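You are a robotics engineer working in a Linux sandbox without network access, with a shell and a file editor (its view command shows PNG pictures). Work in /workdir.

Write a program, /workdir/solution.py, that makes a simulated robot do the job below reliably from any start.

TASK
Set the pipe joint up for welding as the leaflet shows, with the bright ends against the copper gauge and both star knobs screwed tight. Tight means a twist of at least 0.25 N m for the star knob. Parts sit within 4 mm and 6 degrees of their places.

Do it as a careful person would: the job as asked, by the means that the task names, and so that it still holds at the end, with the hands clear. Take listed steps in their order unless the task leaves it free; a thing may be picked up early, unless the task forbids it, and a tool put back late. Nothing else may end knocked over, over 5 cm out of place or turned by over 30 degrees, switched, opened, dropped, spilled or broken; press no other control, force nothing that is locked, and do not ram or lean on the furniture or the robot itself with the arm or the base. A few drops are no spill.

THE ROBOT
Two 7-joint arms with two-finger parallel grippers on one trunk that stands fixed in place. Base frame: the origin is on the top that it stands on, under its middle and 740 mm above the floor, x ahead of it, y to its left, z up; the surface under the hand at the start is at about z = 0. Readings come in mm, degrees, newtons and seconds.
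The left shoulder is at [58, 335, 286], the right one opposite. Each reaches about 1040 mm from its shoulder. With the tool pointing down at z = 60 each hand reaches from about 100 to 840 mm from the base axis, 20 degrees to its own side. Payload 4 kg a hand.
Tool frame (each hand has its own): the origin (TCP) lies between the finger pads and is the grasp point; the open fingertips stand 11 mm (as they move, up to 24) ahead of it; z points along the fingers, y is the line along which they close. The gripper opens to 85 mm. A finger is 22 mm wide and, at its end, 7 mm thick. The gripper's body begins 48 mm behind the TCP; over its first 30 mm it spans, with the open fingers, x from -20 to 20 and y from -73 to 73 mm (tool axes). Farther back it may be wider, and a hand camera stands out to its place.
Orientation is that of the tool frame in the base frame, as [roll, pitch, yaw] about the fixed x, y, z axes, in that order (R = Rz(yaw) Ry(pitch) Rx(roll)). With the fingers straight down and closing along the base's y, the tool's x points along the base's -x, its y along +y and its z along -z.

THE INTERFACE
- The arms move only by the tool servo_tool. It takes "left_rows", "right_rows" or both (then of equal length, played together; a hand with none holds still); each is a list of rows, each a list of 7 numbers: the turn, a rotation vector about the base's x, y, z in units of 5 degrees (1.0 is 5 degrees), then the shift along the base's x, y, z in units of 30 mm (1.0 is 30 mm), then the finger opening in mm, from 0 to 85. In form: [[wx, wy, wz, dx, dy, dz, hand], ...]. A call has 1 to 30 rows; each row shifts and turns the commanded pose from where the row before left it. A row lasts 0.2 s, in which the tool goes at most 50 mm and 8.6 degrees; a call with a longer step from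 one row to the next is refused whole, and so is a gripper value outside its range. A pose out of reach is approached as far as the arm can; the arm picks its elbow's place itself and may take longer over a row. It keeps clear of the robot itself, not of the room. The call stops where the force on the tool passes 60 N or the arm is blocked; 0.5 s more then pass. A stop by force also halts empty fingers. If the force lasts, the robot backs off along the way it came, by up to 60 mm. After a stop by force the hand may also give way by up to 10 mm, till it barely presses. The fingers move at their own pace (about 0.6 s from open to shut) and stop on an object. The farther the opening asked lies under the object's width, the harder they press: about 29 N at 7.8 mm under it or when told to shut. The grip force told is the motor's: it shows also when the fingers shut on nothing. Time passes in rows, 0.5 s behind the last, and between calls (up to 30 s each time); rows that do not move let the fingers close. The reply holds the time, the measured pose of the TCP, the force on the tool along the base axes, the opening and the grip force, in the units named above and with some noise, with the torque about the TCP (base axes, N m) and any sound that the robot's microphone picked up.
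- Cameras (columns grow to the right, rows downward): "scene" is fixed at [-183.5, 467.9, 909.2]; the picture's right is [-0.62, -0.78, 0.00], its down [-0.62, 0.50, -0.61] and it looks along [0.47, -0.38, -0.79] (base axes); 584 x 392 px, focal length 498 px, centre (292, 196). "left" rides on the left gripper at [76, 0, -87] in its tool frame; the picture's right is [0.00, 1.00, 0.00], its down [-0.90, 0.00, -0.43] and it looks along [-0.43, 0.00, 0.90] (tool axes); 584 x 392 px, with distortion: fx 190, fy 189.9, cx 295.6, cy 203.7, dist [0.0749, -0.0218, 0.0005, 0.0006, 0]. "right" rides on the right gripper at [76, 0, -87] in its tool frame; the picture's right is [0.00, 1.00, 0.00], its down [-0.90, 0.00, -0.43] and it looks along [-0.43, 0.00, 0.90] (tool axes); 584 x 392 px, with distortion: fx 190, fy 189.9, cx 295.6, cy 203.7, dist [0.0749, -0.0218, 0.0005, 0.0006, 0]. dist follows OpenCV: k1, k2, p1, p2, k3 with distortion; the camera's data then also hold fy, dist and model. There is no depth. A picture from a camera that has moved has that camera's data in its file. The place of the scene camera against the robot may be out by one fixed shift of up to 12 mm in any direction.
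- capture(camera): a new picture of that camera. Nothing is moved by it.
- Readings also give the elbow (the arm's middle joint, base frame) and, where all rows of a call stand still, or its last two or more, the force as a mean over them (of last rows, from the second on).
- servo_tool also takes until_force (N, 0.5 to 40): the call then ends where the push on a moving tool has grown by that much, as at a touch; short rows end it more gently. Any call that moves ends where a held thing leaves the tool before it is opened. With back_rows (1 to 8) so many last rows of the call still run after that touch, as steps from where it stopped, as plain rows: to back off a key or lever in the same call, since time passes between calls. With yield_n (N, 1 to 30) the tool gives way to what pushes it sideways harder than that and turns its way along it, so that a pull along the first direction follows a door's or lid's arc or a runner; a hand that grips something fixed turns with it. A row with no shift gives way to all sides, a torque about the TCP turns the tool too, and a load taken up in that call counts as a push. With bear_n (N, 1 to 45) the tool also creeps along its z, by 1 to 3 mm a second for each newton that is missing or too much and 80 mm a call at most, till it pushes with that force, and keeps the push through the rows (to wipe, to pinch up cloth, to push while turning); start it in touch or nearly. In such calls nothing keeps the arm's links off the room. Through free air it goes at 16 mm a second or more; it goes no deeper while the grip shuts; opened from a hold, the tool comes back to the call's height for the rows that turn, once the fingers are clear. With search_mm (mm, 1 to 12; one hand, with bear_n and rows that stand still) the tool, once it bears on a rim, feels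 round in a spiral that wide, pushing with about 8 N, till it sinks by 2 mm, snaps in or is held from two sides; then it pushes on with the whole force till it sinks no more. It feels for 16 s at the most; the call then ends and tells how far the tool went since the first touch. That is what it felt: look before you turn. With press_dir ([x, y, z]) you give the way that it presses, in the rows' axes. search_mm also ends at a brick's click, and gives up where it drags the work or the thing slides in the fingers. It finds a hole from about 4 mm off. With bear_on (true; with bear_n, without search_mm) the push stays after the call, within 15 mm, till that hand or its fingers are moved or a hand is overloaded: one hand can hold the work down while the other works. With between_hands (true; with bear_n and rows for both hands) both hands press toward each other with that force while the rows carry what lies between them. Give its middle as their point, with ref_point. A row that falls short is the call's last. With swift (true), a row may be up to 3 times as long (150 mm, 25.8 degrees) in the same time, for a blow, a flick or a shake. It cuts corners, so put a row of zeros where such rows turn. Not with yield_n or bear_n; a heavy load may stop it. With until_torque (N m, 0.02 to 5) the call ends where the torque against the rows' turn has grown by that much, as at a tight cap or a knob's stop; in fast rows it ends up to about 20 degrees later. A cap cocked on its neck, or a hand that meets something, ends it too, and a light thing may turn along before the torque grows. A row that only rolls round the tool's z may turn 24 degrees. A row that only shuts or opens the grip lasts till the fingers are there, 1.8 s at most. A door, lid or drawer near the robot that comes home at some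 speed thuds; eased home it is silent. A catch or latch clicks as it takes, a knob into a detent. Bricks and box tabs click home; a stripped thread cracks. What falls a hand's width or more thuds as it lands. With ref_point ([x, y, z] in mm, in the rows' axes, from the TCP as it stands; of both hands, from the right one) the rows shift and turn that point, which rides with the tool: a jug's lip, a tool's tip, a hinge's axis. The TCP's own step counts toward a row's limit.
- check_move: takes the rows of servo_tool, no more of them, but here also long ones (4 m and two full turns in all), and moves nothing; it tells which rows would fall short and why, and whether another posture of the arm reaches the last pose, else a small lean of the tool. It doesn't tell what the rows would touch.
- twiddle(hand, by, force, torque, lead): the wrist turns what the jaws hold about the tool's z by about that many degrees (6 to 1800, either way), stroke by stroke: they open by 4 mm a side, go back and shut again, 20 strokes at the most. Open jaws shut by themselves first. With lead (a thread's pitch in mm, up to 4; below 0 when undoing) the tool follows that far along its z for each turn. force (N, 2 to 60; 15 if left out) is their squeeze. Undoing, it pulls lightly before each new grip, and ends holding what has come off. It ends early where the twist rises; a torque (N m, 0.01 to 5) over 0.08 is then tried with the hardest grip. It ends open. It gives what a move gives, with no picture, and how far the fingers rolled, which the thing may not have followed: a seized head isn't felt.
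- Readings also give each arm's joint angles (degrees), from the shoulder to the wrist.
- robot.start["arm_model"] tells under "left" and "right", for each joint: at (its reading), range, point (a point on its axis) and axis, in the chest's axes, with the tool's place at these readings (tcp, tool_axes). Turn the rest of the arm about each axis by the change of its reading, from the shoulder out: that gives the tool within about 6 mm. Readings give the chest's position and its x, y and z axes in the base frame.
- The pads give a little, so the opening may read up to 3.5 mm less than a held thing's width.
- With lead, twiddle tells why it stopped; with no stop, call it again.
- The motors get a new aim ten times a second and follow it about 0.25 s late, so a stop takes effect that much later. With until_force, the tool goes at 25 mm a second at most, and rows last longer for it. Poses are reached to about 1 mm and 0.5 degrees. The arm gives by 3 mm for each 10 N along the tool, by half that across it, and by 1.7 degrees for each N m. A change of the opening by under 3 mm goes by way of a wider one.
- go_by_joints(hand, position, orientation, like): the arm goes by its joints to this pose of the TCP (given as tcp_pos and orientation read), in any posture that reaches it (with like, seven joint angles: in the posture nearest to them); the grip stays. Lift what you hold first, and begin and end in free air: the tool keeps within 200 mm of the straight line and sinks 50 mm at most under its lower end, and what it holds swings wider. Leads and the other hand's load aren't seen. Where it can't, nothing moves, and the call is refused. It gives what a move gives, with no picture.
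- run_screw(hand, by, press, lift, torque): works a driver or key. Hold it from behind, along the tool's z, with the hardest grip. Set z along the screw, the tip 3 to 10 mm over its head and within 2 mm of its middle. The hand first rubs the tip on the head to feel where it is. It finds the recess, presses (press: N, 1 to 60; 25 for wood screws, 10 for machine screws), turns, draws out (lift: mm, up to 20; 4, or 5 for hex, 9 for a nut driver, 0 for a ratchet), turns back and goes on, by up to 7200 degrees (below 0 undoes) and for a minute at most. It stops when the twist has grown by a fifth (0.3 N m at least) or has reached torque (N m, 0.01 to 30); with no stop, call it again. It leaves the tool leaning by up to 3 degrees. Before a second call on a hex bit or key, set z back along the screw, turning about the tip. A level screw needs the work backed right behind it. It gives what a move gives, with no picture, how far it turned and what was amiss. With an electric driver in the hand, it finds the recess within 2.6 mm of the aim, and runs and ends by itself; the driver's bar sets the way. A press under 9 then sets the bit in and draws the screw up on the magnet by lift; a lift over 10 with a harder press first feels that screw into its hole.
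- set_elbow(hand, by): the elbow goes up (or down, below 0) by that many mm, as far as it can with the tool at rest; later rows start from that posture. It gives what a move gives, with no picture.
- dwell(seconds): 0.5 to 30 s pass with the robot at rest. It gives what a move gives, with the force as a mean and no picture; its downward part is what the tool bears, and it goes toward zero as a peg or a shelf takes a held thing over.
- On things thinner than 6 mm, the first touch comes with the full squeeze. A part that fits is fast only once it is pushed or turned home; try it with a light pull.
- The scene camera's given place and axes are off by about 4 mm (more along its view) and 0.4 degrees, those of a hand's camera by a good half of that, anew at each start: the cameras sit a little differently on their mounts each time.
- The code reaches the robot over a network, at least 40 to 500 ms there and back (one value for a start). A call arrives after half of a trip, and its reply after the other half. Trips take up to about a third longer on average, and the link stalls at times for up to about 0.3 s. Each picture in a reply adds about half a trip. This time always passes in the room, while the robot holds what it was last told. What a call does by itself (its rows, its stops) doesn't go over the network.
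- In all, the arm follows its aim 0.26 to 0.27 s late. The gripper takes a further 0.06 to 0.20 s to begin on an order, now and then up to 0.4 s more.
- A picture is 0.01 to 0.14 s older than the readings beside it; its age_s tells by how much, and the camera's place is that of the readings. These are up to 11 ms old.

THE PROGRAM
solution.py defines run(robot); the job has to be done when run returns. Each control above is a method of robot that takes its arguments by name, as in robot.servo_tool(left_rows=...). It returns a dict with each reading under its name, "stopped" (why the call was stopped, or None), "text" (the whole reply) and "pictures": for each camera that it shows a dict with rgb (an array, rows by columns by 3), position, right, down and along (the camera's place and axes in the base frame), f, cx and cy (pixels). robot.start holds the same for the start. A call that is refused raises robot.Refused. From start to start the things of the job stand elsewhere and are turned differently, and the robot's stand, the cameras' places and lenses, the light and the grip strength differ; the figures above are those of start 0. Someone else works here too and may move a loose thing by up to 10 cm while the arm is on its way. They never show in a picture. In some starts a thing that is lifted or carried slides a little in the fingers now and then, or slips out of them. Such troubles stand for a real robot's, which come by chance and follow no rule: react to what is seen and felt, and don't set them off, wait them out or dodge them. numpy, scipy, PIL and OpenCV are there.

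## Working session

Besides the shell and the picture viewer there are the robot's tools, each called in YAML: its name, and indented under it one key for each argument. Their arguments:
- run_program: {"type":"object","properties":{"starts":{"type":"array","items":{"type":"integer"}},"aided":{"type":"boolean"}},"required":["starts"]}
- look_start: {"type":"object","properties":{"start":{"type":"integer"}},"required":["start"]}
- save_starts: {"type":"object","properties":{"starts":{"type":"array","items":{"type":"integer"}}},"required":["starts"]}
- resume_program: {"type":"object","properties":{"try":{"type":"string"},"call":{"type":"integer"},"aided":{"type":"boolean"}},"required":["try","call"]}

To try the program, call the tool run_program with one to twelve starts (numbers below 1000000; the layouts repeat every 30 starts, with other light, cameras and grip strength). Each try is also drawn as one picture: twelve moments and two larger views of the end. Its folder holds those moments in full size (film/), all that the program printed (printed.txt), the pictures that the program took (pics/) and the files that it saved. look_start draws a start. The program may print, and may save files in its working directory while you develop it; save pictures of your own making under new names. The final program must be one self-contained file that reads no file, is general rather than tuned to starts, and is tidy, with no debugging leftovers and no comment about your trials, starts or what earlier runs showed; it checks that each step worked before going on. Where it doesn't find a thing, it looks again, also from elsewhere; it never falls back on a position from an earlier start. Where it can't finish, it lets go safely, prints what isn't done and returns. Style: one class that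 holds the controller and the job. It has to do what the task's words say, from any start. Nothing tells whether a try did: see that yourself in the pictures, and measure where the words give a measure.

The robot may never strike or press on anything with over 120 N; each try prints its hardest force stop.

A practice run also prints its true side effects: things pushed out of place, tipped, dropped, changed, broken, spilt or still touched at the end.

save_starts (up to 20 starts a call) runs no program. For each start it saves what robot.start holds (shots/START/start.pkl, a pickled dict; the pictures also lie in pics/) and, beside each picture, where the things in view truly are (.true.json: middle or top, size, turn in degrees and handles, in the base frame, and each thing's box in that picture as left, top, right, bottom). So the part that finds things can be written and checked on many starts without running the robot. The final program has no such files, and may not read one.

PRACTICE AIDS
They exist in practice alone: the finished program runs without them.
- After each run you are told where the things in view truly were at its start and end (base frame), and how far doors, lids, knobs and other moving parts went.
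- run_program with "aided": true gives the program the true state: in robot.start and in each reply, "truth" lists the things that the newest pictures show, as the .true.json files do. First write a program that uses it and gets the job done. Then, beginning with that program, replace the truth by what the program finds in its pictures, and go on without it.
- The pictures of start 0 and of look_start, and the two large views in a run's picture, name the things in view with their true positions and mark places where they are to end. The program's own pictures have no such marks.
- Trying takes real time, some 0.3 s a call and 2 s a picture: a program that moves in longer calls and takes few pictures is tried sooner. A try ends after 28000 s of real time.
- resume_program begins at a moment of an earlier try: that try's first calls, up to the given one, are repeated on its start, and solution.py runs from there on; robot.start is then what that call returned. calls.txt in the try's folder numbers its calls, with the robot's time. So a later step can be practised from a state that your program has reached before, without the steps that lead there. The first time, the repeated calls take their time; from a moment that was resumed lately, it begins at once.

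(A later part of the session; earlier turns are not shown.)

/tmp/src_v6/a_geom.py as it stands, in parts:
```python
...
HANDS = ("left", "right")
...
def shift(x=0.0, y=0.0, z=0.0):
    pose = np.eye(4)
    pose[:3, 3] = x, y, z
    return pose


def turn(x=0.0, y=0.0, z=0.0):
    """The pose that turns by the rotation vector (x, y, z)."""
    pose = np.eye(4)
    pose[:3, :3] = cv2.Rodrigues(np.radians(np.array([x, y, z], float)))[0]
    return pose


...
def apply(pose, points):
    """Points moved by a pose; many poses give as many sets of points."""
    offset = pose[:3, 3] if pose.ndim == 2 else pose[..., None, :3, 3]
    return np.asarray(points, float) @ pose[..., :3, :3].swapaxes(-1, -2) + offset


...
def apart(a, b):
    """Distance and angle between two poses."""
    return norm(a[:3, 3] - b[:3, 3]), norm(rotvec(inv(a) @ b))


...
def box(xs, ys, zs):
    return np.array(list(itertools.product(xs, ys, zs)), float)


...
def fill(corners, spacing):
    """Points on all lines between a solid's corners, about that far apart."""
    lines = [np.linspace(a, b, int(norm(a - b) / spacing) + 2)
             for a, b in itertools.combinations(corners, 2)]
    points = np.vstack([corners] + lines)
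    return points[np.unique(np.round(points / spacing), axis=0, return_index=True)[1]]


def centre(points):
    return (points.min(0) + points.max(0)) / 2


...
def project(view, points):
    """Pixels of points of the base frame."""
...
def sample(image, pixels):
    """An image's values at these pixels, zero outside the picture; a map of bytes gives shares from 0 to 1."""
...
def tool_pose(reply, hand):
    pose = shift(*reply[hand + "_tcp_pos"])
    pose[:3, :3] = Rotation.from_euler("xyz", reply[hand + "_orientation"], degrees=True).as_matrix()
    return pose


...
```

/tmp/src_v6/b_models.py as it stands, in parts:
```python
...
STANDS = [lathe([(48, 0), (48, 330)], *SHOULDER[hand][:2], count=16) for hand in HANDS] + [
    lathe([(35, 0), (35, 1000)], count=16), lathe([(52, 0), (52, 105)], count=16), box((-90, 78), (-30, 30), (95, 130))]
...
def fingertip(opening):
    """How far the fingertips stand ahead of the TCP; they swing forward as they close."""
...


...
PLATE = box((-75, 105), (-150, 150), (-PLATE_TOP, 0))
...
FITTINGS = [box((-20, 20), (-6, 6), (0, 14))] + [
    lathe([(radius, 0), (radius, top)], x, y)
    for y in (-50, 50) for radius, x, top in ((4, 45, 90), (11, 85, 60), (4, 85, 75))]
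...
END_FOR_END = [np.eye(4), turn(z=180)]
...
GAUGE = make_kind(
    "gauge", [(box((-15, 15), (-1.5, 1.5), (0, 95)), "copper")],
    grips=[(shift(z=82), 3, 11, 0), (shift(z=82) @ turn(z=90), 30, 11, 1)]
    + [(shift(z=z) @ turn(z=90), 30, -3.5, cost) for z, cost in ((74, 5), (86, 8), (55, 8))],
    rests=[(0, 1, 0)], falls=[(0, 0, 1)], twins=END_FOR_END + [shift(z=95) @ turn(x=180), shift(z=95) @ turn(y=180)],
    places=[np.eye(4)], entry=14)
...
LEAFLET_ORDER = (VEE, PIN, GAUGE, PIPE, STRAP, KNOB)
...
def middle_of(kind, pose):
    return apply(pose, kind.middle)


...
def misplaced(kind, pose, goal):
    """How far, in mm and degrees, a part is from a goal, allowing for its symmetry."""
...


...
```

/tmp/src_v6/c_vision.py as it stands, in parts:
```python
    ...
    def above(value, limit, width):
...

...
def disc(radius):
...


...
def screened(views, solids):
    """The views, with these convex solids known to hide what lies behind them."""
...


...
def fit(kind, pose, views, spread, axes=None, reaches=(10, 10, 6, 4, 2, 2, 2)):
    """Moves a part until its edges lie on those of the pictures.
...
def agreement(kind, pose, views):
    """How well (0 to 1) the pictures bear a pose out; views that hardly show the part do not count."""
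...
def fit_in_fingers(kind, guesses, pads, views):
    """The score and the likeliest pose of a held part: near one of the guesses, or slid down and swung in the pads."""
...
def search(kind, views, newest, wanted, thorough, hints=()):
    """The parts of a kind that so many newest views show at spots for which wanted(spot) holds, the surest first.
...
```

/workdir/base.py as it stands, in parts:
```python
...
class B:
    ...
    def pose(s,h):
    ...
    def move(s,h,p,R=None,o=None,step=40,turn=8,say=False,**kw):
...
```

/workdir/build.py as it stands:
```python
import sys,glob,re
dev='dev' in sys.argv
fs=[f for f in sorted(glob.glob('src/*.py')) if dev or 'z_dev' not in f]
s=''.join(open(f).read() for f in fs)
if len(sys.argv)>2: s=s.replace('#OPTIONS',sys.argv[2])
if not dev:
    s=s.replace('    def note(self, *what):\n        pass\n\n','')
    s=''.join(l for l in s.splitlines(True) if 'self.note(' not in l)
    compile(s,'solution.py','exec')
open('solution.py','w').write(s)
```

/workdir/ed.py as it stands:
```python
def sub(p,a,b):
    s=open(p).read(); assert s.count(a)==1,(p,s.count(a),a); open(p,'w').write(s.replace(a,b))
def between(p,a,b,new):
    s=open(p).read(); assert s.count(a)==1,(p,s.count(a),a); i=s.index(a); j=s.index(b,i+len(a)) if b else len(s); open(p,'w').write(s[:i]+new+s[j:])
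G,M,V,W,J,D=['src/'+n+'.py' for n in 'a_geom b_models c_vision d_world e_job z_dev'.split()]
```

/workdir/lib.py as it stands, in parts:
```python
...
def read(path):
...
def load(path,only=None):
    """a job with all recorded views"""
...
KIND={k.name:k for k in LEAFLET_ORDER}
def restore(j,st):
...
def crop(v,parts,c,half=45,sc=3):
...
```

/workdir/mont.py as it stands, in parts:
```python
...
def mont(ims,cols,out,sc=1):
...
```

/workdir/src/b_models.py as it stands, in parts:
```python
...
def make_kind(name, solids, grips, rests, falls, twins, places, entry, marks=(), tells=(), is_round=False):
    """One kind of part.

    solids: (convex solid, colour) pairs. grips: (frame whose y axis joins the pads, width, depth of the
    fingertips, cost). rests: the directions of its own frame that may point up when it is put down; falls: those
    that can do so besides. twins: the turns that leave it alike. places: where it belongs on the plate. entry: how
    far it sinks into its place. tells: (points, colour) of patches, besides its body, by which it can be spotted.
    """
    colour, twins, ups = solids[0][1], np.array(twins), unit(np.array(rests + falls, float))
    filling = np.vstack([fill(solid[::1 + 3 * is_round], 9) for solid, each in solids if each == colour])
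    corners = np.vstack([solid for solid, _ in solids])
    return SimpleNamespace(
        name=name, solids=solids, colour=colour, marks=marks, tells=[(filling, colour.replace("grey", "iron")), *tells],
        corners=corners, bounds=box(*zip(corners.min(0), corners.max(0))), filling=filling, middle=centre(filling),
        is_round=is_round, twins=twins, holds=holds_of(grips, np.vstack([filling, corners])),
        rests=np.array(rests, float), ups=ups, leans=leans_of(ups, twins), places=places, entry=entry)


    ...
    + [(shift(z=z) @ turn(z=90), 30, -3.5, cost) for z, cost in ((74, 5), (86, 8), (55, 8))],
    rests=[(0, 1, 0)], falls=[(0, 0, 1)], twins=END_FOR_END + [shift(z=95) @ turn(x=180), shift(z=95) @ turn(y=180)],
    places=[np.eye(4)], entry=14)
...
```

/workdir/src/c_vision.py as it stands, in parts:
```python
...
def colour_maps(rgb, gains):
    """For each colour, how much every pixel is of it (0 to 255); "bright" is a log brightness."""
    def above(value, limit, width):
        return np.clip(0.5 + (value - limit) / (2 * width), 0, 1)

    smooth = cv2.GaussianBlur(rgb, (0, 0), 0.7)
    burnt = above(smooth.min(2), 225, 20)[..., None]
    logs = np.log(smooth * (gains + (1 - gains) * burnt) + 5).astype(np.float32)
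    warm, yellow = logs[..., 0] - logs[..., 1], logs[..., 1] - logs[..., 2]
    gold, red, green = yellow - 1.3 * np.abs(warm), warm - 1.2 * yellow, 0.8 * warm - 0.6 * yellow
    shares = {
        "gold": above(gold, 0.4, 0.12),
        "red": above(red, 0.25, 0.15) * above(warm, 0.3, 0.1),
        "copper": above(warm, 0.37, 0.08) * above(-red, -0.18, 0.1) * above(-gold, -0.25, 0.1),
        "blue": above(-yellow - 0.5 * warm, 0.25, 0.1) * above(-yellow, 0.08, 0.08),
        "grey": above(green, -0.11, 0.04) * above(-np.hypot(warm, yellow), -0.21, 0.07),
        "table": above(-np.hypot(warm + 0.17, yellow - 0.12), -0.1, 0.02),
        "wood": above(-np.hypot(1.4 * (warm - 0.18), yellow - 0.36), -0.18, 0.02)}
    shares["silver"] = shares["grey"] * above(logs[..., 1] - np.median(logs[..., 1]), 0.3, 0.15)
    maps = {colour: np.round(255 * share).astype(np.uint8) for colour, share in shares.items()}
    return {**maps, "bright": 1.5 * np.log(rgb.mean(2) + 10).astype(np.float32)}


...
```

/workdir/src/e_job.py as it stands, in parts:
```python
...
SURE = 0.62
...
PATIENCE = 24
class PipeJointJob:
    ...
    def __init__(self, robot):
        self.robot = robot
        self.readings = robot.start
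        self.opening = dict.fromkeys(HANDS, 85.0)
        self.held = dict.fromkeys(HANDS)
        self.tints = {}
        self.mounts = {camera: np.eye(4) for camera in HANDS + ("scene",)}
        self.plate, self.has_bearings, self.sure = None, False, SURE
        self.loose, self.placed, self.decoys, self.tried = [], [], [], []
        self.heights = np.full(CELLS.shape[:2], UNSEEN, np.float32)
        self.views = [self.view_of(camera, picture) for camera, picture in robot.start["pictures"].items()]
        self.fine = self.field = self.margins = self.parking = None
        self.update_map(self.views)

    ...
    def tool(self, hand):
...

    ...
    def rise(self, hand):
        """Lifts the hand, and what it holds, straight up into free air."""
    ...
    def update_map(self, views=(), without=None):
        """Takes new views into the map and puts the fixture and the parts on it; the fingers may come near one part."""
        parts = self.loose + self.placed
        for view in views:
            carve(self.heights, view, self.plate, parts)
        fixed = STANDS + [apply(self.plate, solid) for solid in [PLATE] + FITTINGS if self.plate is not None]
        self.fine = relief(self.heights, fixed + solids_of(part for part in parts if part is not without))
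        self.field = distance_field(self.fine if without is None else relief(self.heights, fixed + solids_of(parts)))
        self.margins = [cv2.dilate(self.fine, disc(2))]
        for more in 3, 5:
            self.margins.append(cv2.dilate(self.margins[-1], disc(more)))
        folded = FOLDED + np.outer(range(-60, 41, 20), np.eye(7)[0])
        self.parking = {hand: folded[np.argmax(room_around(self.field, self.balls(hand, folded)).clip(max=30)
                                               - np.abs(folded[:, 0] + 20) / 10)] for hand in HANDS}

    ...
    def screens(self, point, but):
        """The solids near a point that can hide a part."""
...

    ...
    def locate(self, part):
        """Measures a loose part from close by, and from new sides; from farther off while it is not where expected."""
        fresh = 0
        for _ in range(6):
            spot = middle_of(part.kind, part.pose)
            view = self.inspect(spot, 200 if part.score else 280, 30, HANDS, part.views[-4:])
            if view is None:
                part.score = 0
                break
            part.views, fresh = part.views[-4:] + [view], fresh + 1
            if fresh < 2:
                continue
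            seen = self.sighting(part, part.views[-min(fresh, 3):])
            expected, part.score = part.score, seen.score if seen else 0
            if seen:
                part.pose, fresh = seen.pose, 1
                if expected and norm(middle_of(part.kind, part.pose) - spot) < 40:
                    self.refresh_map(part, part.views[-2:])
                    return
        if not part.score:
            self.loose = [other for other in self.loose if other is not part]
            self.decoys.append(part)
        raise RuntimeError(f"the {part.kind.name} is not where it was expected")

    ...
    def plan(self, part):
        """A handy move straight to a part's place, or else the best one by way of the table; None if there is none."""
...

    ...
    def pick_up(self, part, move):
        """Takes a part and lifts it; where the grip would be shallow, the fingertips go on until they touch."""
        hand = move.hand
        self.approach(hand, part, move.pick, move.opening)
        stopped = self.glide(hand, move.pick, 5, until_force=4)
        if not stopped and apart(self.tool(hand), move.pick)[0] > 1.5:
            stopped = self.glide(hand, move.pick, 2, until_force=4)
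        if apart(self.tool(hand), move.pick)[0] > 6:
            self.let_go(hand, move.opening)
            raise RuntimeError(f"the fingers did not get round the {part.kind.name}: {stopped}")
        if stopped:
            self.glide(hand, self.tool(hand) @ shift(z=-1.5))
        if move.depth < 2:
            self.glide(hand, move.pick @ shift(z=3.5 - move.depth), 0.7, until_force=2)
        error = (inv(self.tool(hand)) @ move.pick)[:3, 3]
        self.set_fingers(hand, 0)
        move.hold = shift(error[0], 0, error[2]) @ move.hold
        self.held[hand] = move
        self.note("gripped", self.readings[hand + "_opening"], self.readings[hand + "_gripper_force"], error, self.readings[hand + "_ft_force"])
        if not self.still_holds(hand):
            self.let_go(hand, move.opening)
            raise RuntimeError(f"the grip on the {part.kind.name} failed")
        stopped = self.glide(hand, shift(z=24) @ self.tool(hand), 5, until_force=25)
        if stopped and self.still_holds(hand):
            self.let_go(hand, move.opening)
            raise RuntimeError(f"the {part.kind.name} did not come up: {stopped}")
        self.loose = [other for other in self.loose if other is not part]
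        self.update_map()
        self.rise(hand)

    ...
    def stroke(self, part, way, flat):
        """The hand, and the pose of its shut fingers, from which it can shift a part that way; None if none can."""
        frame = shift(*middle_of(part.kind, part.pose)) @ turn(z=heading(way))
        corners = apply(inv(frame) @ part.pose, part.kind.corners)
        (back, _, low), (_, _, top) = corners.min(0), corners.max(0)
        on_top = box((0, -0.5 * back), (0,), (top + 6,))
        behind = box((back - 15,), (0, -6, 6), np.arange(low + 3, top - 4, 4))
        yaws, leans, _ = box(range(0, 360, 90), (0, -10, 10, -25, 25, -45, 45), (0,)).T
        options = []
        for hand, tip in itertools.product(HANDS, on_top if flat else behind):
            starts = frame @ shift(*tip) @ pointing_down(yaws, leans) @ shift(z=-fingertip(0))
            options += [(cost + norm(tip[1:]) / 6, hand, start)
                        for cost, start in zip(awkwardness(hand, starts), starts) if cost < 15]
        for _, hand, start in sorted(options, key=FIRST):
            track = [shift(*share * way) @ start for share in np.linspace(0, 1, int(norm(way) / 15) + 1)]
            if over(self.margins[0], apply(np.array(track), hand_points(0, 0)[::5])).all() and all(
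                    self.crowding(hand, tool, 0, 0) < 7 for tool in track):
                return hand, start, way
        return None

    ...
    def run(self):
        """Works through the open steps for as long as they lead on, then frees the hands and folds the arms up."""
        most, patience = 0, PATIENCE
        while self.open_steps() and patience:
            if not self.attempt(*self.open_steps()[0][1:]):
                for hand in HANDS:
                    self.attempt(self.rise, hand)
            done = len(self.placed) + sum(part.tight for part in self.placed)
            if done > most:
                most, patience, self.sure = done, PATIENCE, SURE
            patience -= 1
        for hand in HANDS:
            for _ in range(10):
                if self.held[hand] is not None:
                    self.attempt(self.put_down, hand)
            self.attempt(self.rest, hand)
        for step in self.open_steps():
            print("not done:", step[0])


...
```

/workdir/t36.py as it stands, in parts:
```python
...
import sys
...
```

View /workdir/v/m.png

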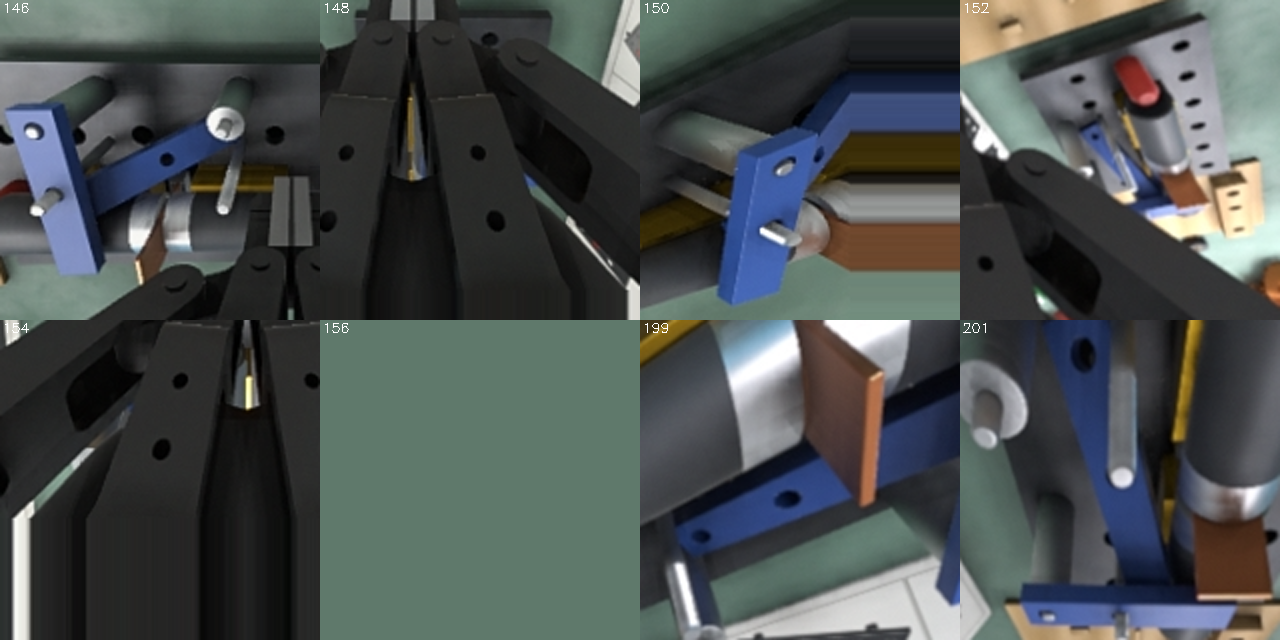

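```bash
cd /workdir && python3 - <<'EOF'
from ed import *
sub(J,"self.loose, self.placed, self.decoys, self.tried = [], [], [], []","self.loose, self.placed, self.decoys, self.tried, self.bumps = [], [], [], [], []")
sub(J,'''        fixed = STANDS + [apply(self.plate, solid) for solid in [PLATE] + FITTINGS if self.plate is not None]
''','''        fixed = [apply(self.plate, solid) for solid in [PLATE] + FITTINGS if self.plate is not None]
        fixed += STANDS + self.bumps
''')
sub(J,'''        if apart(self.tool(hand), move.pick)[0] > 6:
            self.let_go''','''        if apart(self.tool(hand), move.pick)[0] > 6:
            ends = [box((-13, 13), (side * move.opening / 2, side * (move.opening / 2 + 9)), (0, 9)) for side in (1, -1)]
            self.bumps += [apply(self.tool(hand) @ shift(z=fingertip(move.opening)), end) for end in ends if stopped]
            self.let_go''')
sub(J,'''        self.loose = [other for other in self.loose if other is not part]
        self.update_map()
        self.rise(hand)''','''        self.loose, self.bumps = [other for other in self.loose if other is not part], []
        self.update_map()
        self.rise(hand)''')
sub(J,'''        """Takes a part and lifts it; where the grip would be shallow, the fingertips go on until they touch."""''',
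'''        """Takes a part and lifts it. What stops the fingers goes on the map; for a shallow grip they feel their way."""''')
sub(M,"rests=[(0, 1, 0)], falls=[(0, 0, 1)], twins=END_FOR_END + [shift(z=95) @ turn(x=180), shift(z=95) @ turn(y=180)],",
"rests=[(0, 1, 0)], falls=[(0, 0, 1), (1, 0, 0)],\n    twins=END_FOR_END + [shift(z=95) @ turn(x=180), shift(z=95) @ turn(y=180)],")
between(J,'''        corners = apply(inv(frame) @ part.pose, part.kind.corners)
''','''        yaws, leans, _ =''','''        points, tips = apply(inv(frame) @ part.pose, np.vstack([part.kind.filling, part.kind.corners])), []
        if flat:
            tips += list(box((0, -0.5 * points[:, 0].min()), (0,), (points[:, 2].max() + 6,)))
        for aside in (0, -6, 6, -30, 30) * (not flat):
            near, met = (points[np.abs(points[:, 1] - aside) < reach] for reach in (25, 9))
            if len(met):
                heights = np.arange(met[:, 2].min() + 3, met[:, 2].max() - 4, 4)
                tips += list(box((near[:, 0].min() - 15,), (aside,), heights))
''')
sub(J,"itertools.product(HANDS, on_top if flat else behind)","itertools.product(HANDS, tips)")
EOF
cat > t38.py <<'EOF'
from lib import *
j=load('runs/028_start60',only=range(66,77))
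for a,spot in ((68,(530,352,15)),(71,(560,356,15)),(72,(560,356,15)),(73,(560,356,15)),(74,(560,356,15))):
    vs=j.views[a:a+2]
    for th in (False,True):
        f=search(GAUGE,vs,2,lambda at:norm(at-spot)<200,th)
        print(a,th,[(middle_of(GAUGE,p.pose).round(1),p.pose[2,:3].round(2),round(p.score,2)) for p in f[:2]])
ims=[]
for i in (68,69,71,72,73,74):
    v=j.views[i]; ims.append(crop(SimpleNamespace(**{**vars(v),'rgb':np.dstack([v.colours['copper'],v.colours['wood'],v.colours['gold']])}),[],np.array((550,355,15.)),80,2))
mont.mont(ims,6,'v/m.png')
EOF
python3 t38.py
```

```text
68 False []
68 True []
71 False []
71 True []
72 False []
72 True []
73 False []
73 True []
74 False []
74 True []
```

View /workdir/v/m.png

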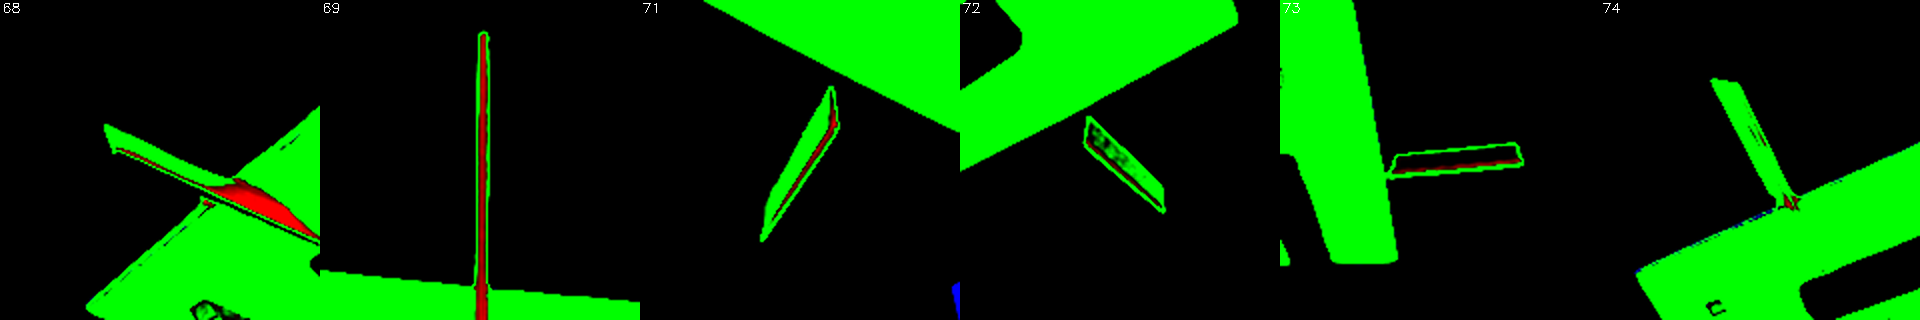

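```bash
cd /workdir && cat > t39.py <<'EOF'
from lib import *
j=load('runs/028_start60',only=range(66,77))
P=shift(562,355,15)@turn(z=-83+90)@turn(y=90)@shift(z=-47.5)
for i in range(71,76):
    v=j.views[i]; g=j.tints[v.camera][1]
    logs=np.log(cv2.GaussianBlur(v.rgb.astype(np.float32),(0,0),.7)*g+5)
    px=project(v,apply(P,box((-6,0,6),(0,),range(15,85,10)))); L=sample(logs.astype(np.float32),px)
    print(i,np.percentile(np.c_[L[:,0]-L[:,1],L[:,1]-L[:,2],L[:,1]-np.median(logs[...,1])],[20,50,80],axis=0).T.round(2).tolist())
EOF
python3 t39.py
```

```text
71 [[0.1, 0.11, 0.14], [0.34, 0.36, 0.39], [-1.34, -1.28, -1.19]]
72 [[0.25, 0.26, 0.29], [0.47, 0.49, 0.52], [-0.84, -0.8, -0.76]]
73 [[0.28, 0.28, 0.33], [0.54, 0.55, 0.6], [-0.92, -0.86, -0.84]]
74 [[0.18, 0.2, 0.25], [0.35, 0.39, 0.4], [-0.57, -0.55, -0.22]]
75 [[0.26, 0.27, 0.28], [0.57, 0.59, 0.6], [-1.46, -1.33, -1.22]]
```

```bash
cd /workdir && cat > t40.py <<'EOF'
from lib import *
import sys, multiprocessing as mp
def one(path):
    out=[]; R=read(path)
    ms=[m for m in R['marks'] if (m[0]=='locate' and m[1]=='gauge') or (m[0]=='hold' and m[3]['held'][m[1]][0]=='gauge') or (m[0]=='verify' and m[3]['placed'][-1][0]=='gauge')][:7]
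    idx=lambda m: m[1] if m[0]=='verify' else [m[3]['view'],m[3]['view']+1]
    j=load(path,only=set(i for m in ms for i in idx(m))); j.note=lambda *a:None
    for m in ms:
        st=m[3]
        if max(idx(m))>=len(j.views): continue
        vs=[j.views[i] for i in idx(m)]
        j.loose,j.placed=[[SimpleNamespace(kind=KIND[a],pose=p) for a,p in st[k] if a!='gauge'] for k in ('loose','placed')]
        if m[0]=='locate':
            spot=middle_of(GAUGE,m[2]); f=search(GAUGE,screened(vs,j.screens(spot,[])),2,lambda at:norm(at-spot)<200,False,[m[2]])
            r=(f[0].score,f[0].pose,f[1].score if len(f)>1 else 0) if f else (0,np.eye(4),0)
        elif m[0]=='hold':
            tool=tool_pose(st['readings'],m[1]); _,hold,w,_=st['held'][m[1]]
            r=(*fit_in_fingers(GAUGE,[tool@hold]*2,tool@shift(z=fingertip(w)-8),screened(vs,j.screens((tool@hold)[:3,3],[]))),0)
        else:
            P=st['placed'][-1][1]; c=screened(vs,j.screens(middle_of(GAUGE,P),[])); p=fit(GAUGE,P,c,(2,)*6,reaches=(6,4,2,2)); r=(agreement(GAUGE,p,c),p,0)
        out.append((path[5:],m[0],st['view'],*r))
    return out
if __name__=='__main__':
    paths=sorted(glob.glob('runs/014_*')+glob.glob('runs/018_*')+glob.glob('runs/028_*')+glob.glob('runs/024_*'))
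    with mp.Pool(2) as P: res=sum(P.map(one,paths,1),[])
    pickle.dump(res,open(sys.argv[1],'wb')); print(len(res))
EOF
time python3 t40.py /tmp/g0.pkl && python3 - <<'EOF'
from ed import *
sub(V,'''    shares["silver"] = shares["grey"] * above(logs[..., 1] - np.median(logs[..., 1]), 0.3, 0.15)
''','''    light = logs[..., 1] - np.median(logs[..., 1])
    shares["silver"] = shares["grey"] * above(light, 0.3, 0.15)
    # Copper that mirrors the green table looks dark brown, as do shadows on the boards.
    brown = above(warm, 0.05, 0.04) * above(yellow, 0.25, 0.06) * above(-gold, -0.3, 0.06) * above(-light, 0.4, 0.15)
    boards = cv2.morphologyEx(shares["wood"] * above(light, -0.2, 0.1), cv2.MORPH_OPEN, disc(3))
    shares["copper"] = np.maximum(shares["copper"], brown * (1 - cv2.dilate(boards, disc(8))))
''')
EOF
python3 t38.py; python3 t40.py /tmp/g1.pkl; python3 - <<'EOF'
from lib import *
a,b=[pickle.load(open(f'/tmp/g{i}.pkl','rb')) for i in (0,1)]
for k in ('locate','hold','verify'):
    d=np.array([(x[3],y[3],*misplaced(GAUGE,x[4],y[4]),x[5],y[5]) for x,y in zip(a,b) if x[1]==k]); print(k,len(d),d.mean(0),np.median(d,0))
for x,y in zip(a,b):
    m=misplaced(GAUGE,x[4],y[4])
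    if abs(x[3]-y[3])>0.06 or m[0]>1 or m[1]>1.5 or y[5]>max(x[5]+.05,.45): print(x[:3],round(x[3],2),round(y[3],2),np.round(m,1),round(x[5],2),round(y[5],2))
EOF
```

```text
106
68 False [(array([338. , 302.8,  -4.8]), array([-0.  ,  1.  , -0.01]), 0.55)]
68 True [(array([369. , 299.2,  13.2]), array([-0.67, -0.74,  0.03]), 0.61), (array([538.9, 348.6,  39.3]), array([-0.91, -0.39,  0.16]), 0.5)]
71 False [(array([561.4, 358.2,   9.8]), array([ 1.  , -0.08,  0.01]), 0.72), (array([377.5, 309.8,  18.1]), array([ 0.99,  0.1 , -0.03]), 0.49)]
71 True [(array([561.4, 358.2,   9.8]), array([ 1.  , -0.08,  0.01]), 0.72), (array([377.7, 337.2,  53.6]), array([-0.39, -0.02, -0.92]), 0.56)]
72 False [(array([560.4, 357. ,  11.3]), array([ 0.99,  0.11, -0.  ]), 0.94), (array([379.4, 342.7,  43. ]), array([0.02, 0.05, 1.  ]), 0.39)]
72 True [(array([560.5, 357.2,  11.5]), array([-0.99,  0.11,  0.01]), 0.94), (array([379. , 336.9,  50.4]), array([-0.68, -0.01, -0.73]), 0.48)]
73 False [(array([560.4, 358.1,  12.7]), array([0.99, 0.12, 0.01]), 0.9)]
73 True [(array([560.3, 358.2,  12.9]), array([-0.99,  0.12, -0.03]), 0.91), (array([371.7, 292.7,  14.7]), array([-0.81, -0.58, -0.01]), 0.74)]
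74 False [(array([561. , 357. ,   8.9]), array([0.99, 0.11, 0.  ]), 0.77)]
74 True [(array([561. , 357. ,   8.9]), array([0.99, 0.11, 0.  ]), 0.77), (array([361.8, 279.9,   7.9]), array([ 0.25, -0.97,  0.03]), 0.62)]
106
locate 56 [ 0.69  0.75  8.99 12.33  0.05  0.07] [0.86 0.85 0.29 0.27 0.   0.  ]
hold 26 [0.71 0.79 0.4  0.18 0.   0.  ] [0.73 0.78 0.12 0.12 0.   0.  ]
verify 24 [0.72 0.75 0.16 0.2  0.   0.  ] [0.72 0.76 0.06 0.11 0.   0.  ]
('014_start30', 'hold', 50) 0.76 0.72 [5.7 0.1] 0 0
('014_start30', 'verify', 56) 0.77 0.87 [0.2 0.2] 0 0
('014_start31', 'hold', 51) 0.66 0.81 [0.1 0.2] 0 0
('014_start32', 'hold', 51) 0.73 0.8 [0.1 0.1] 0 0
('014_start33', 'locate', 56) 0.19 0.22 [1.6 2.7] 0 0
('014_start34', 'locate', 48) 0.93 0.95 [3. 0.] 0 0
('014_start34', 'hold', 51) 0.69 0.77 [0.1 0.1] 0 0
('014_start35', 'locate', 48) 0.88 0.86 [0.4 0.6] 0 0.46
('014_start35', 'hold', 51) 0.76 0.88 [0.2 0. ] 0 0
('014_start35', 'verify', 55) 0.71 0.78 [0.4 0.5] 0 0
('014_start36', 'hold', 51) 0.73 0.82 [0.1 0.1] 0 0
('014_start38', 'locate', 48) 0.88 0.91 [3.1 0.6] 0 0
('014_start38', 'hold', 51) 0.67 0.78 [0.2 0.2] 0 0
('014_start42', 'hold', 51) 0.69 0.76 [0.4 0.1] 0 0
('014_start44', 'hold', 55) 0.6 0.73 [0.3 0.2] 0 0
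('014_start45', 'hold', 62) 0.86 0.92 [0.  0.1] 0 0
('018_start23', 'locate', 59) 0.3 0.3 [88.2 81.3] 0.11 0.3
('018_start23', 'hold', 63) 0.47 0.54 [0.3 0.4] 0 0
('018_start23', 'locate', 73) 0.33 0.67 [27.9 64. ] 0.3 0
('018_start23', 'locate', 76) 0.86 0.9 [2.8 0.7] 0 0
('018_start24', 'locate', 56) 0.85 0.84 [0.6 3. ] 0 0
('018_start24', 'hold', 63) 0.73 0.9 [0.  0.1] 0 0
('018_start25', 'locate', 51) 0.06 0.7 [ 89.3 117.9] 0 0.09
('018_start25', 'locate', 60) 0.6 0.35 [15.8  6.3] 0 0.1
('018_start25', 'locate', 66) 0.69 0.93 [8.8 9.7] 0 0
('018_start27', 'hold', 55) 0.55 0.69 [1.2 0.3] 0 0
('018_start27', 'verify', 59) 0.69 0.77 [0.  0.2] 0 0
('018_start29', 'locate', 62) 0.17 0.3 [4.9 0.6] 0 0
('018_start40', 'hold', 51) 0.63 0.74 [0.3 0.1] 0 0
('024_start25', 'locate', 0) 0.05 0.83 [ 89.8 116.6] 0 0.28
('024_start25', 'locate', 34) 0.44 0.75 [14.5  7.4] 0 0
('024_start25', 'locate', 40) 0.65 0.62 [4.7 5.4] 0 0
('024_start25', 'locate', 43) 0.3 0.3 [14.1 87.6] 0.17 0.17
('028_start60', 'locate', 64) 0.2 0.77 [ 94.1 111.2] 0 0.2
('028_start60', 'locate', 70) 0.39 0.85 [10.7 21.3] 0 0
('028_start60', 'locate', 114) 0.19 0.23 [11.4 42.7] 0.1 0.11
('028_start61', 'hold', 64) 0.8 0.92 [0. 0.] 0 0
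('028_start62', 'locate', 66) 0.92 0.92 [2.8 0.3] 0 0
('028_start62', 'hold', 69) 0.58 0.72 [0.3 0.5] 0 0
('028_start63', 'hold', 73) 0.73 0.86 [0.1 0.1] 0 0
('028_start64', 'locate', 63) 0.46 0.42 [4.2 2.6] 0.3 0.3
('028_start65', 'hold', 51) 0.54 0.65 [0.1 0.2] 0 0
('028_start66', 'locate', 48) 0.94 0.94 [3.  0.1] 0 0.29
('028_start66', 'hold', 51) 0.7 0.89 [0.1 0.1] 0 0
('028_start67', 'locate', 116) 0.85 0.81 [3.  0.4] 0 0
real	0m30.100s
user	0m50.330s
sys	0m3.175s
```

```bash
cd /workdir && python3 - <<'EOF'
from ed import *
between(V,'''    # Copper that mirrors''','''    maps = {''','''    # Copper that mirrors the green table looks dark brown; so do shadows and steel on the boards.
    brown = above(warm, 0.05, 0.04) * above(yellow, 0.25, 0.06) * above(-gold, -0.3, 0.06) * above(-light, 0.4, 0.15)
    near_boards = above(cv2.blur(shares["wood"] * above(light, -0.2, 0.1), (71, 71)), 0.16, 0.04)
    shares["copper"] = np.maximum(shares["copper"], brown * (1 - near_boards))
''')
EOF
python3 t38.py | sed 's/array//g'; python3 t40.py /tmp/g1.pkl; cat > t41.py <<'EOF'
from lib import *
a,b=[pickle.load(open(f'/tmp/g{i}.pkl','rb')) for i in (0,1)]
for k in ('locate','hold','verify'):
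    d=np.array([(x[3],y[3],*misplaced(GAUGE,x[4],y[4]),x[5],y[5]) for x,y in zip(a,b) if x[1]==k]); print(k,len(d),d.mean(0),np.median(d,0))
z=np.array([[middle_of(GAUGE,q[4])[2] for q in (x,y)] for x,y in zip(a,b) if x[1]=='locate' and abs(x[4][2,2])>.99 and x[3]>.7]); print(z.T.round(1))
for x,y in zip(a,b):
    m=misplaced(GAUGE,x[4],y[4])
    if x[3]-y[3]>0.06 or m[0]>1 or m[1]>1.5 or y[5]>max(x[5]+.05,.45): print(x[:3],round(x[3],2),round(y[3],2),np.round(m,1),round(x[5],2),round(y[5],2),middle_of(GAUGE,y[4])-middle_of(GAUGE,x[4]))
EOF
python3 t41.py
```

```text
68 False []
68 True [(([386.9, 310.7,  23.4]), ([-0.  , -0.92, -0.38]), 0.54)]
71 False [(([560.9, 358.1,   9.8]), ([ 1.  , -0.09,  0.01]), 0.64)]
71 True [(([560.9, 358.1,   9.8]), ([ 1.  , -0.09,  0.01]), 0.64)]
72 False [(([560.8, 353.9,  11.3]), ([ 0.99, -0.11, -0.  ]), 0.83)]
72 True [(([560.8, 353.9,  11.3]), ([ 0.99, -0.11, -0.  ]), 0.83), (([397.7, 293.5,  41.3]), ([-0.01, -0.66, -0.75]), 0.29)]
73 False []
73 True [(([560.2, 358.1,  12.6]), ([-0.99,  0.12, -0.03]), 0.81), (([373.7, 284.9,  16.3]), ([ 0.27, -0.96,  0.11]), 0.48)]
74 False []
74 True [(([362.3, 279.8,   8.3]), ([ 0.26, -0.97,  0.03]), 0.45), (([572.2, 345.1,  37.2]), ([-0.26, -0.67,  0.69]), 0.38)]
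106
locate 56 [ 0.69  0.74  7.24 10.16  0.05  0.06] [0.86 0.86 0.1  0.11 0.   0.  ]
hold 26 [0.71 0.79 0.2  0.18 0.   0.  ] [0.73 0.79 0.12 0.12 0.   0.  ]
verify 24 [0.72 0.75 0.18 0.19 0.   0.  ] [0.72 0.76 0.06 0.1  0.   0.  ]
[[48.7 53.2 54.7 54.7 52.9 55.3 54.9 54.3 54.2 52.5 54.  56.6 54.9 56.4 53.6 52.8 53.3 52.9 54.  48.5 54.8 52.5 54.3 51.9 48.5 53.3 56.2]
 [48.7 53.  54.6 54.7 52.9 55.3 54.9 54.3 54.2 52.5 54.  56.5 54.9 56.4 53.6 52.8 53.3 52.9 54.  48.5 54.8 52.5 54.3 51.9 48.5 53.2 56.2]]
('014_start31', 'locate', 48) 0.86 0.86 [3. 0.] 0 0 [-0.1  -2.97 -0.11]
('014_start32', 'locate', 48) 0.91 0.93 [3.  0.1] 0 0 [ 0.05  3.   -0.05]
('014_start36', 'locate', 48) 0.92 0.96 [3.  0.1] 0.35 0 [-0.17  2.98 -0.  ]
('014_start38', 'locate', 48) 0.88 0.91 [3.1 0.6] 0 0 [-0.3  -3.06 -0.08]
('018_start23', 'locate', 56) 0.93 0.93 [0. 0.] 0 0.47 [-0.    0.01 -0.  ]
('018_start23', 'locate', 59) 0.3 0.3 [88.2 81.3] 0.11 0.3 [-86.69   8.92  13.55]
('018_start23', 'locate', 73) 0.33 0.67 [28. 64.] 0.3 0 [ 19.26  -1.78 -20.21]
('018_start23', 'locate', 76) 0.86 0.9 [2.8 0.7] 0 0 [0.03 0.21 2.84]
('018_start25', 'locate', 51) 0.06 0.7 [ 89.3 117.9] 0 0.09 [89.28  0.03 -2.9 ]
('018_start25', 'locate', 60) 0.6 0.3 [14.2  5. ] 0 0.1 [10.39 -7.13 -6.59]
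('018_start25', 'locate', 66) 0.69 0.93 [8.8 9.7] 0 0 [-0.72  8.27 -2.84]
('018_start27', 'hold', 55) 0.55 0.68 [1.2 0.3] 0 0 [ 0.03 -0.29  1.12]
('018_start29', 'locate', 62) 0.17 0.3 [4.9 0.6] 0 0 [ 2.4  -2.44 -3.45]
('024_start25', 'locate', 0) 0.05 0.83 [ 89.8 116.6] 0 0.28 [89.77 -2.04 -1.76]
('024_start25', 'locate', 34) 0.44 0.75 [14.6  7.4] 0 0 [11.77  3.89 -7.63]
('024_start25', 'locate', 40) 0.65 0.62 [4.7 5.4] 0 0 [ 2.18  0.97 -4.02]
('024_start25', 'locate', 43) 0.3 0.3 [14.  87.7] 0.17 0.17 [-3.6  -1.1  13.48]
('024_start25', 'locate', 50) 0.67 0.67 [3. 0.] 0 0.39 [-0.02 -0.    3.  ]
('028_start60', 'locate', 70) 0.39 0.79 [12.1 21.1] 0 0 [  2.62 -10.19   5.88]
('028_start60', 'locate', 114) 0.19 0.23 [11.4 42.7] 0.1 0.11 [-1.58 -8.26  7.71]
('028_start64', 'locate', 63) 0.46 0.42 [4.2 2.6] 0.3 0.3 [ 0.88  1.97 -3.6 ]
('028_start64', 'verify', 76) 0.75 0.77 [1.2 0.6] 0 0 [ 0.07 -0.41 -1.1 ]
```

```bash
cd /workdir && python3 - <<'EOF'
from lib import *
for k in LEAFLET_ORDER: print(k.name,k.middle,centre(np.vstack([s for s,c in k.solids if c==k.colour])))
from ed import *
sub(M,'''    filling = np.vstack([fill(solid[::1 + 3 * is_round], 9) for solid, each in solids if each == colour])
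''','''    body = [solid for solid, each in solids if each == colour]
    filling, middle = np.vstack([fill(solid[::1 + 3 * is_round], 9) for solid in body]), centre(np.vstack(body))
''')
sub(M,"filling=filling, middle=centre(filling),","filling=filling, middle=middle,")
sub(J,'''            ends = [box((-13, 13), (side * move.opening / 2, side * (move.opening / 2 + 9)), (0, 9)) for side in (1, -1)]
            self.bumps += [apply(self.tool(hand) @ shift(z=fingertip(move.opening)), end) for end in ends if stopped]
''','''            ahead = box((-13, 13), move.opening / 2 + np.array([0, 9]), fingertip(move.opening) + np.array([0, 9]))
            self.bumps += [apply(self.tool(hand) @ flip, ahead) for flip in END_FOR_END if stopped]
''')
EOF
cat > t42.py <<'EOF'
from lib import *
path='runs/028_start68'; R=read(path); j=load(path,only=())
m=[m for m in R['marks'] if m[0]=='plan' and 'pin' in m[1] and m[3]['view']>=47][0]
restore(j,m[3]); j.held=dict.fromkeys(HANDS); part=[p for p in j.loose if np.allclose(p.pose,m[2])][0]
for i in range(3):
    j.update_map(without=part); move=j.plan(part)
    if move is None: print('none'); break
    tool=move.pick@shift(z=-7); j.tried.append((move.hand,move.pick))
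    ahead = box((-13, 13), move.opening / 2 + np.array([0, 9]), fingertip(move.opening) + np.array([0, 9]))
    j.bumps += [apply(tool @ flip, ahead) for flip in END_FOR_END]
EOF
python3 t42.py; python3 t36.py 028/61:strap:86 2>&1 | cut -c1-200 | head -7; python3 t36.py 028/60:gauge:66 018/27:strap:88 | cut -c1-200 | head -4
```

```text
vee block [ 0.  0. 15.] [ 0.  0. 15.]
stop pin [ 0.  0. 23.] [ 0.  0. 23.]
gauge [ 0.  -1.5 47.5] [ 0.   0.  47.5]
pipe [0. 0. 0.] [0. 0. 0.]
clamp strap [0. 0. 6.] [0. 0. 6.]
star knob [ 0.  0. 10.] [ 0.  0. 11.]
plan stop pin left 2 [28.58  0.2   1.89  1.65  1.65] 24 42 [-0.02 -0.26 -0.96] [-0.   -0.26 -0.97] 81
plan stop pin right 2 [31.92  0.89  0.63  4.8   1.65] 62 80 [-0.26  0.01 -0.97] [-0.13  0.22 -0.97] 91
none
028/61 88 [45.  3. 31.] RuntimeError('no han 9.5
028/61 91 [45.  3. 32.]     push clamp strap left [383.75 -36.89  73.33] [-0.  0. -1.] [-12.85 -27.11   0.  ] 2 ZeroDivisionError('d 10.2
028/61 94 [45.  3. 32.]     push clamp strap left [383.12 -36.6   77.55] [-0.  0. -1.] [-12.76 -27.15   0.  ] 2 ZeroDivisionError('d 12.0
028/61 97 [45.  3. 32.] RuntimeError('no han 11.4
028/61 100 [45.  3. 32.] RuntimeError('no han 11.8
028/61 102 [  83. -250.   -5.] plan
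028/61 106 [  92. -196.  -10.] plan
028/60 69 [181. 301. -14.] +    push gauge left [466.21 343.84  38.72] [ 0. -0. -1.] [29.77  3.75  0.  ] 12 ZeroDivisionError('d 1.5
018/27 90 [ 161. -221.  -24.] +    push clamp strap right [ 519.31 -348.15   42.51] [-0. -0. -1.] [  31.63 -105.35    0.  ] 12 ZeroDivisionError('d 0.8
018/27 93 [ 152. -217.  -24.] +    push clamp strap right [ 512.24 -343.22   42.26] [-0. -0. -1.] [  40.48 -102.28    0.  ] 12 ZeroDivisionError('d 0.6
018/27 96 [ 155. -253.  -24.] +    push clamp strap right [ 504.33 -353.23   43.01] [-0. -0. -1.] [ 54.54 -51.48   0.  ] 12 ZeroDivisionError('d 0.8
```

```bash
cd /workdir && python3 - <<'EOF'
from ed import *
sub(J,"self.loose, self.bumps = [other for other in self.loose if other is not part], []","self.loose = [other for other in self.loose if other is not part]")
sub(J,"                most, patience, self.sure = done, PATIENCE, SURE\n","                most, patience, self.sure, self.tried, self.bumps = done, PATIENCE, SURE, [], []\n")
EOF
python3 build.py dev "RESUME, UNTIL = '028_start68', 1"
```

```text
(no output)
```

resume_program:
  try: "028_start68"
  call: 179

```text
start 68: the program ran to its end; ended at 1110 s after 295 calls; force stops 0; side effects: none; picture: runs/029_start68/film.png
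truly, at the start (base frame, mm): gold vee block middle [394.0, 402.0, 23.0], turned 165.0 degrees; red stop pin middle [515.0, 276.0, 31.0], turned -28.0 degrees; steel pipe end middle [350.0, 195.0, 30.0], turned -4.0 degrees; blue clamp strap middle [431.0, 190.0, 25.0], turned -4.0 degrees; gold vee block middle [192.0, -154.0, 23.0], turned -47.0 degrees; red stop pin middle [227.0, -363.0, 40.0], turned 144.0 degrees; steel pipe end middle [351.0, -310.0, 30.0], turned -180.0 degrees; blue clamp strap middle [432.0, -309.0, 25.0], turned 0.0 degrees; copper gap gauge middle [438.0, 300.0, 57.0], turned -94.0 degrees; star knob middle [250.0, 367.0, 12.0], turned 29.0 degrees; star knob middle [467.0, -426.0, 20.0], turned -62.0 degrees; leaflet middle [625.0, -50.0, 133.0], turned -90.0 degrees; fixture plate middle [365.0, -50.0, 60.0], turned -90.0 degrees; fixture parts board middle [364.0, 235.0, 14.0], turned -94.0 degrees; fixture parts board middle [362.0, -350.0, 14.0], turned -90.0 degrees
truly, at the end (base frame, mm): gold vee block middle [350.0, 0.0, 37.0], turned 90.0 degrees; red stop pin middle [351.0, 75.0, 45.0], turned -20.0 degrees; steel pipe end middle [350.0, 195.0, 30.0], turned -4.0 degrees; blue clamp strap middle [431.0, 190.0, 25.0], turned -4.0 degrees; gold vee block middle [350.0, -99.0, 37.0], turned -91.0 degrees; red stop pin middle [-34.0, -452.0, 12.0], turned 7.0 degrees; steel pipe end middle [416.0, -297.0, 30.0], turned 11.0 degrees; blue clamp strap middle [492.0, -283.0, 25.0], turned 11.0 degrees; copper gap gauge middle [438.0, 300.0, 57.0], turned -94.0 degrees; star knob middle [250.0, 367.0, 12.0], turned 29.0 degrees; star knob middle [548.0, -392.0, 20.0], turned -51.0 degrees
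setback: the fingers did not get round the stop pin: stopped in row 8 (left hand): the force on the tool changed by as much as was asked; the commanded pose now lies on the row's line, as far along as the tool got
setback: the fingers did not get round the stop pin: stopped in row 8 (left hand): the force on the tool changed by as much as was asked; the commanded pose now lies on the row's line, as far along as the tool got
setback: the fingers did not get round the stop pin: stopped in row 7 (right hand): the force on the tool changed by as much as was asked; the commanded pose now lies on the row's line, as far along as the tool got
setback: the fingers did not get round the stop pin: stopped in row 8 (right hand): the force on the tool changed by as much as was asked; the commanded pose now lies on the row's line, as far along as the tool got
setback: the fingers did not get round the stop pin: stopped in row 8 (right hand): the force on the tool changed by as much as was asked; the commanded pose now lies on the row's line, as far along as the tool got
setback: the stop pin is not where it was expected
setback: the stop pin is no longer where it was
setback: no hand can take the stop pin
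setback: no hand can take the stop pin
setback: no hand can take the stop pin
setback: no hand can take the stop pin
setback: no hand can take the stop pin
setback: no hand can take the stop pin
setback: no hand can take the stop pin
setback: no hand can take the stop pin
setback: no hand can take the stop pin
setback: no hand can take the stop pin
setback: no hand can take the stop pin
setback: no hand can take the stop pin
not done: place a stop pin
not done: place a gauge
not done: place a pipe
not done: place a pipe
not done: place a clamp strap
not done: place a clamp strap
not done: place a star knob
not done: place a star knob
```

```bash
cd /workdir && W=150 ./lg 029 68 | head -30; python3 build.py dev "RESUME, UNTIL = '028_start60', 1"
```

```text
[376 v2 c1] locate stop pin False [230.8 -364.8 21. ] [(([228.3, -413.9, 19.7]), 0.85), (([226.1, -371.6, 19.5]), 0.04)]
[388 v3 c6] locate stop pin False [228.3 -413.9 19.7] [(([228.4, -414.3, 21.7]), 0.88)]
[388 v3 c6] plan stop pin left 2 [28.6 0.2 1.9 1.7 1.7] 24 42 [-0. -0.3 -1. ] [-0. -0.3 -1. ] 89
[403 v4 c11] last look [0.2 0.4] 0.91
[409 v4 c15] TROUBLE the fingers did not get round the stop pin: stopped in row 8 (left hand): the force on the tool changed by as much as was asked
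[422 v6 c22] locate stop pin False [228.4 -414.3 21.7] [(([226.9, -413.3, 20. ]), 0.7)]
[422 v6 c22] plan stop pin left 2 [28.6 0.2 1.9 1.7 1.7] 24 42 [-0. -0.3 -1. ] [-0. -0.3 -1. ] 51
[442 v7 c31] last look [1.5 0.8] 0.89
[448 v7 c35] TROUBLE the fingers did not get round the stop pin: stopped in row 8 (left hand): the force on the tool changed by as much as was asked
[463 v9 c42] locate stop pin False [226.9 -413.3 20. ] [(([228.2, -413.9, 20.7]), 0.82)]
[463 v9 c42] plan stop pin right 2 [31.9 0.9 0.6 4.8 1.7] 62 80 [-0.3 0. -1. ] [-0.1 0.2 -1. ] 89
[476 v10 c48] last look [0.8 0.7] 0.67
[481 v10 c51] gripped 61.9 37.3 [-0.1 -0.7 -0.1] [0.3, -0.5, 0.4]
[485 v10 c54] STOP servo_tool stopped in row 2 (right hand): the held thing left the tool
[492 v11 c57] posture off right [-63.1 -1.1 0. 133.9 -15.1 56.4 -47.5] [-47.4 -1.5 16. 134.3 -14.6 56.5 -47.7]
[492 v12 c58] locate stop pin False [227. -414. 21.] [(([226.4, -411.1, 19.8]), 0.91)]
[504 v13 c63] locate stop pin False [226.4 -411.1 19.8] [(([226.3, -411. , 22. ]), 0.86)]
[504 v13 c63] plan stop pin right 2 [33.4 2.4 0.6 4.8 1.7] 62 80 [-0.7 0.1 -0.7] [-0.1 0.2 -1. ] 126
[525 v14 c71] last look [2.7 0.2] 0.38
[531 v14 c75] TROUBLE the fingers did not get round the stop pin: stopped in row 7 (right hand): the force on the tool changed by as much as was asked
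[542 v16 c81] locate stop pin False [226.3 -411. 22. ] [(([225.5, -410.8, 20.8]), 0.77)]
[542 v16 c81] plan stop pin right 2 [28.5 0.2 0.2 4.4 1.7] 24 42 [0. 0.3 -1. ] [-0.3 -0. -1. ] 87
[542 v16 c81] push stop pin right [211.4 -379.5 42. ] [-0.4 0. -0.9] [149.5 -11.9 0. ] 12
[563 v17 c87] last look [0.5 0.4] 0.65
[577 v17 c92] pushed [96.5 -7.5 2.5] [-1.3, -0.2, 1.1] stopped in row 10 (right hand): the force on the tool changed by as much as was asked
[586 v19 c99] locate stop pin False [375. -422.7 20.8] [(([313.8, -421.8, 20.9]), 0.68), (([372.4, -419.1, 26.2]), 0.07)]
[599 v20 c105] locate stop pin False [313.8 -421.8 20.9] [(([314. , -421.9, 21.2]), 0.92)]
[599 v20 c105] plan stop pin right 2 [28. 0.2 0.2 4.4 1.7] 24 42 [0. 0.3 -1. ] [-0.3 -0. -1. ] 85
[622 v21 c114] last look [0.4 0.6] 0.88
[628 v21 c118] TROUBLE the fingers did not get round the stop pin: stopped in row 8 (right hand): the force on the tool changed by as much as was aske
```

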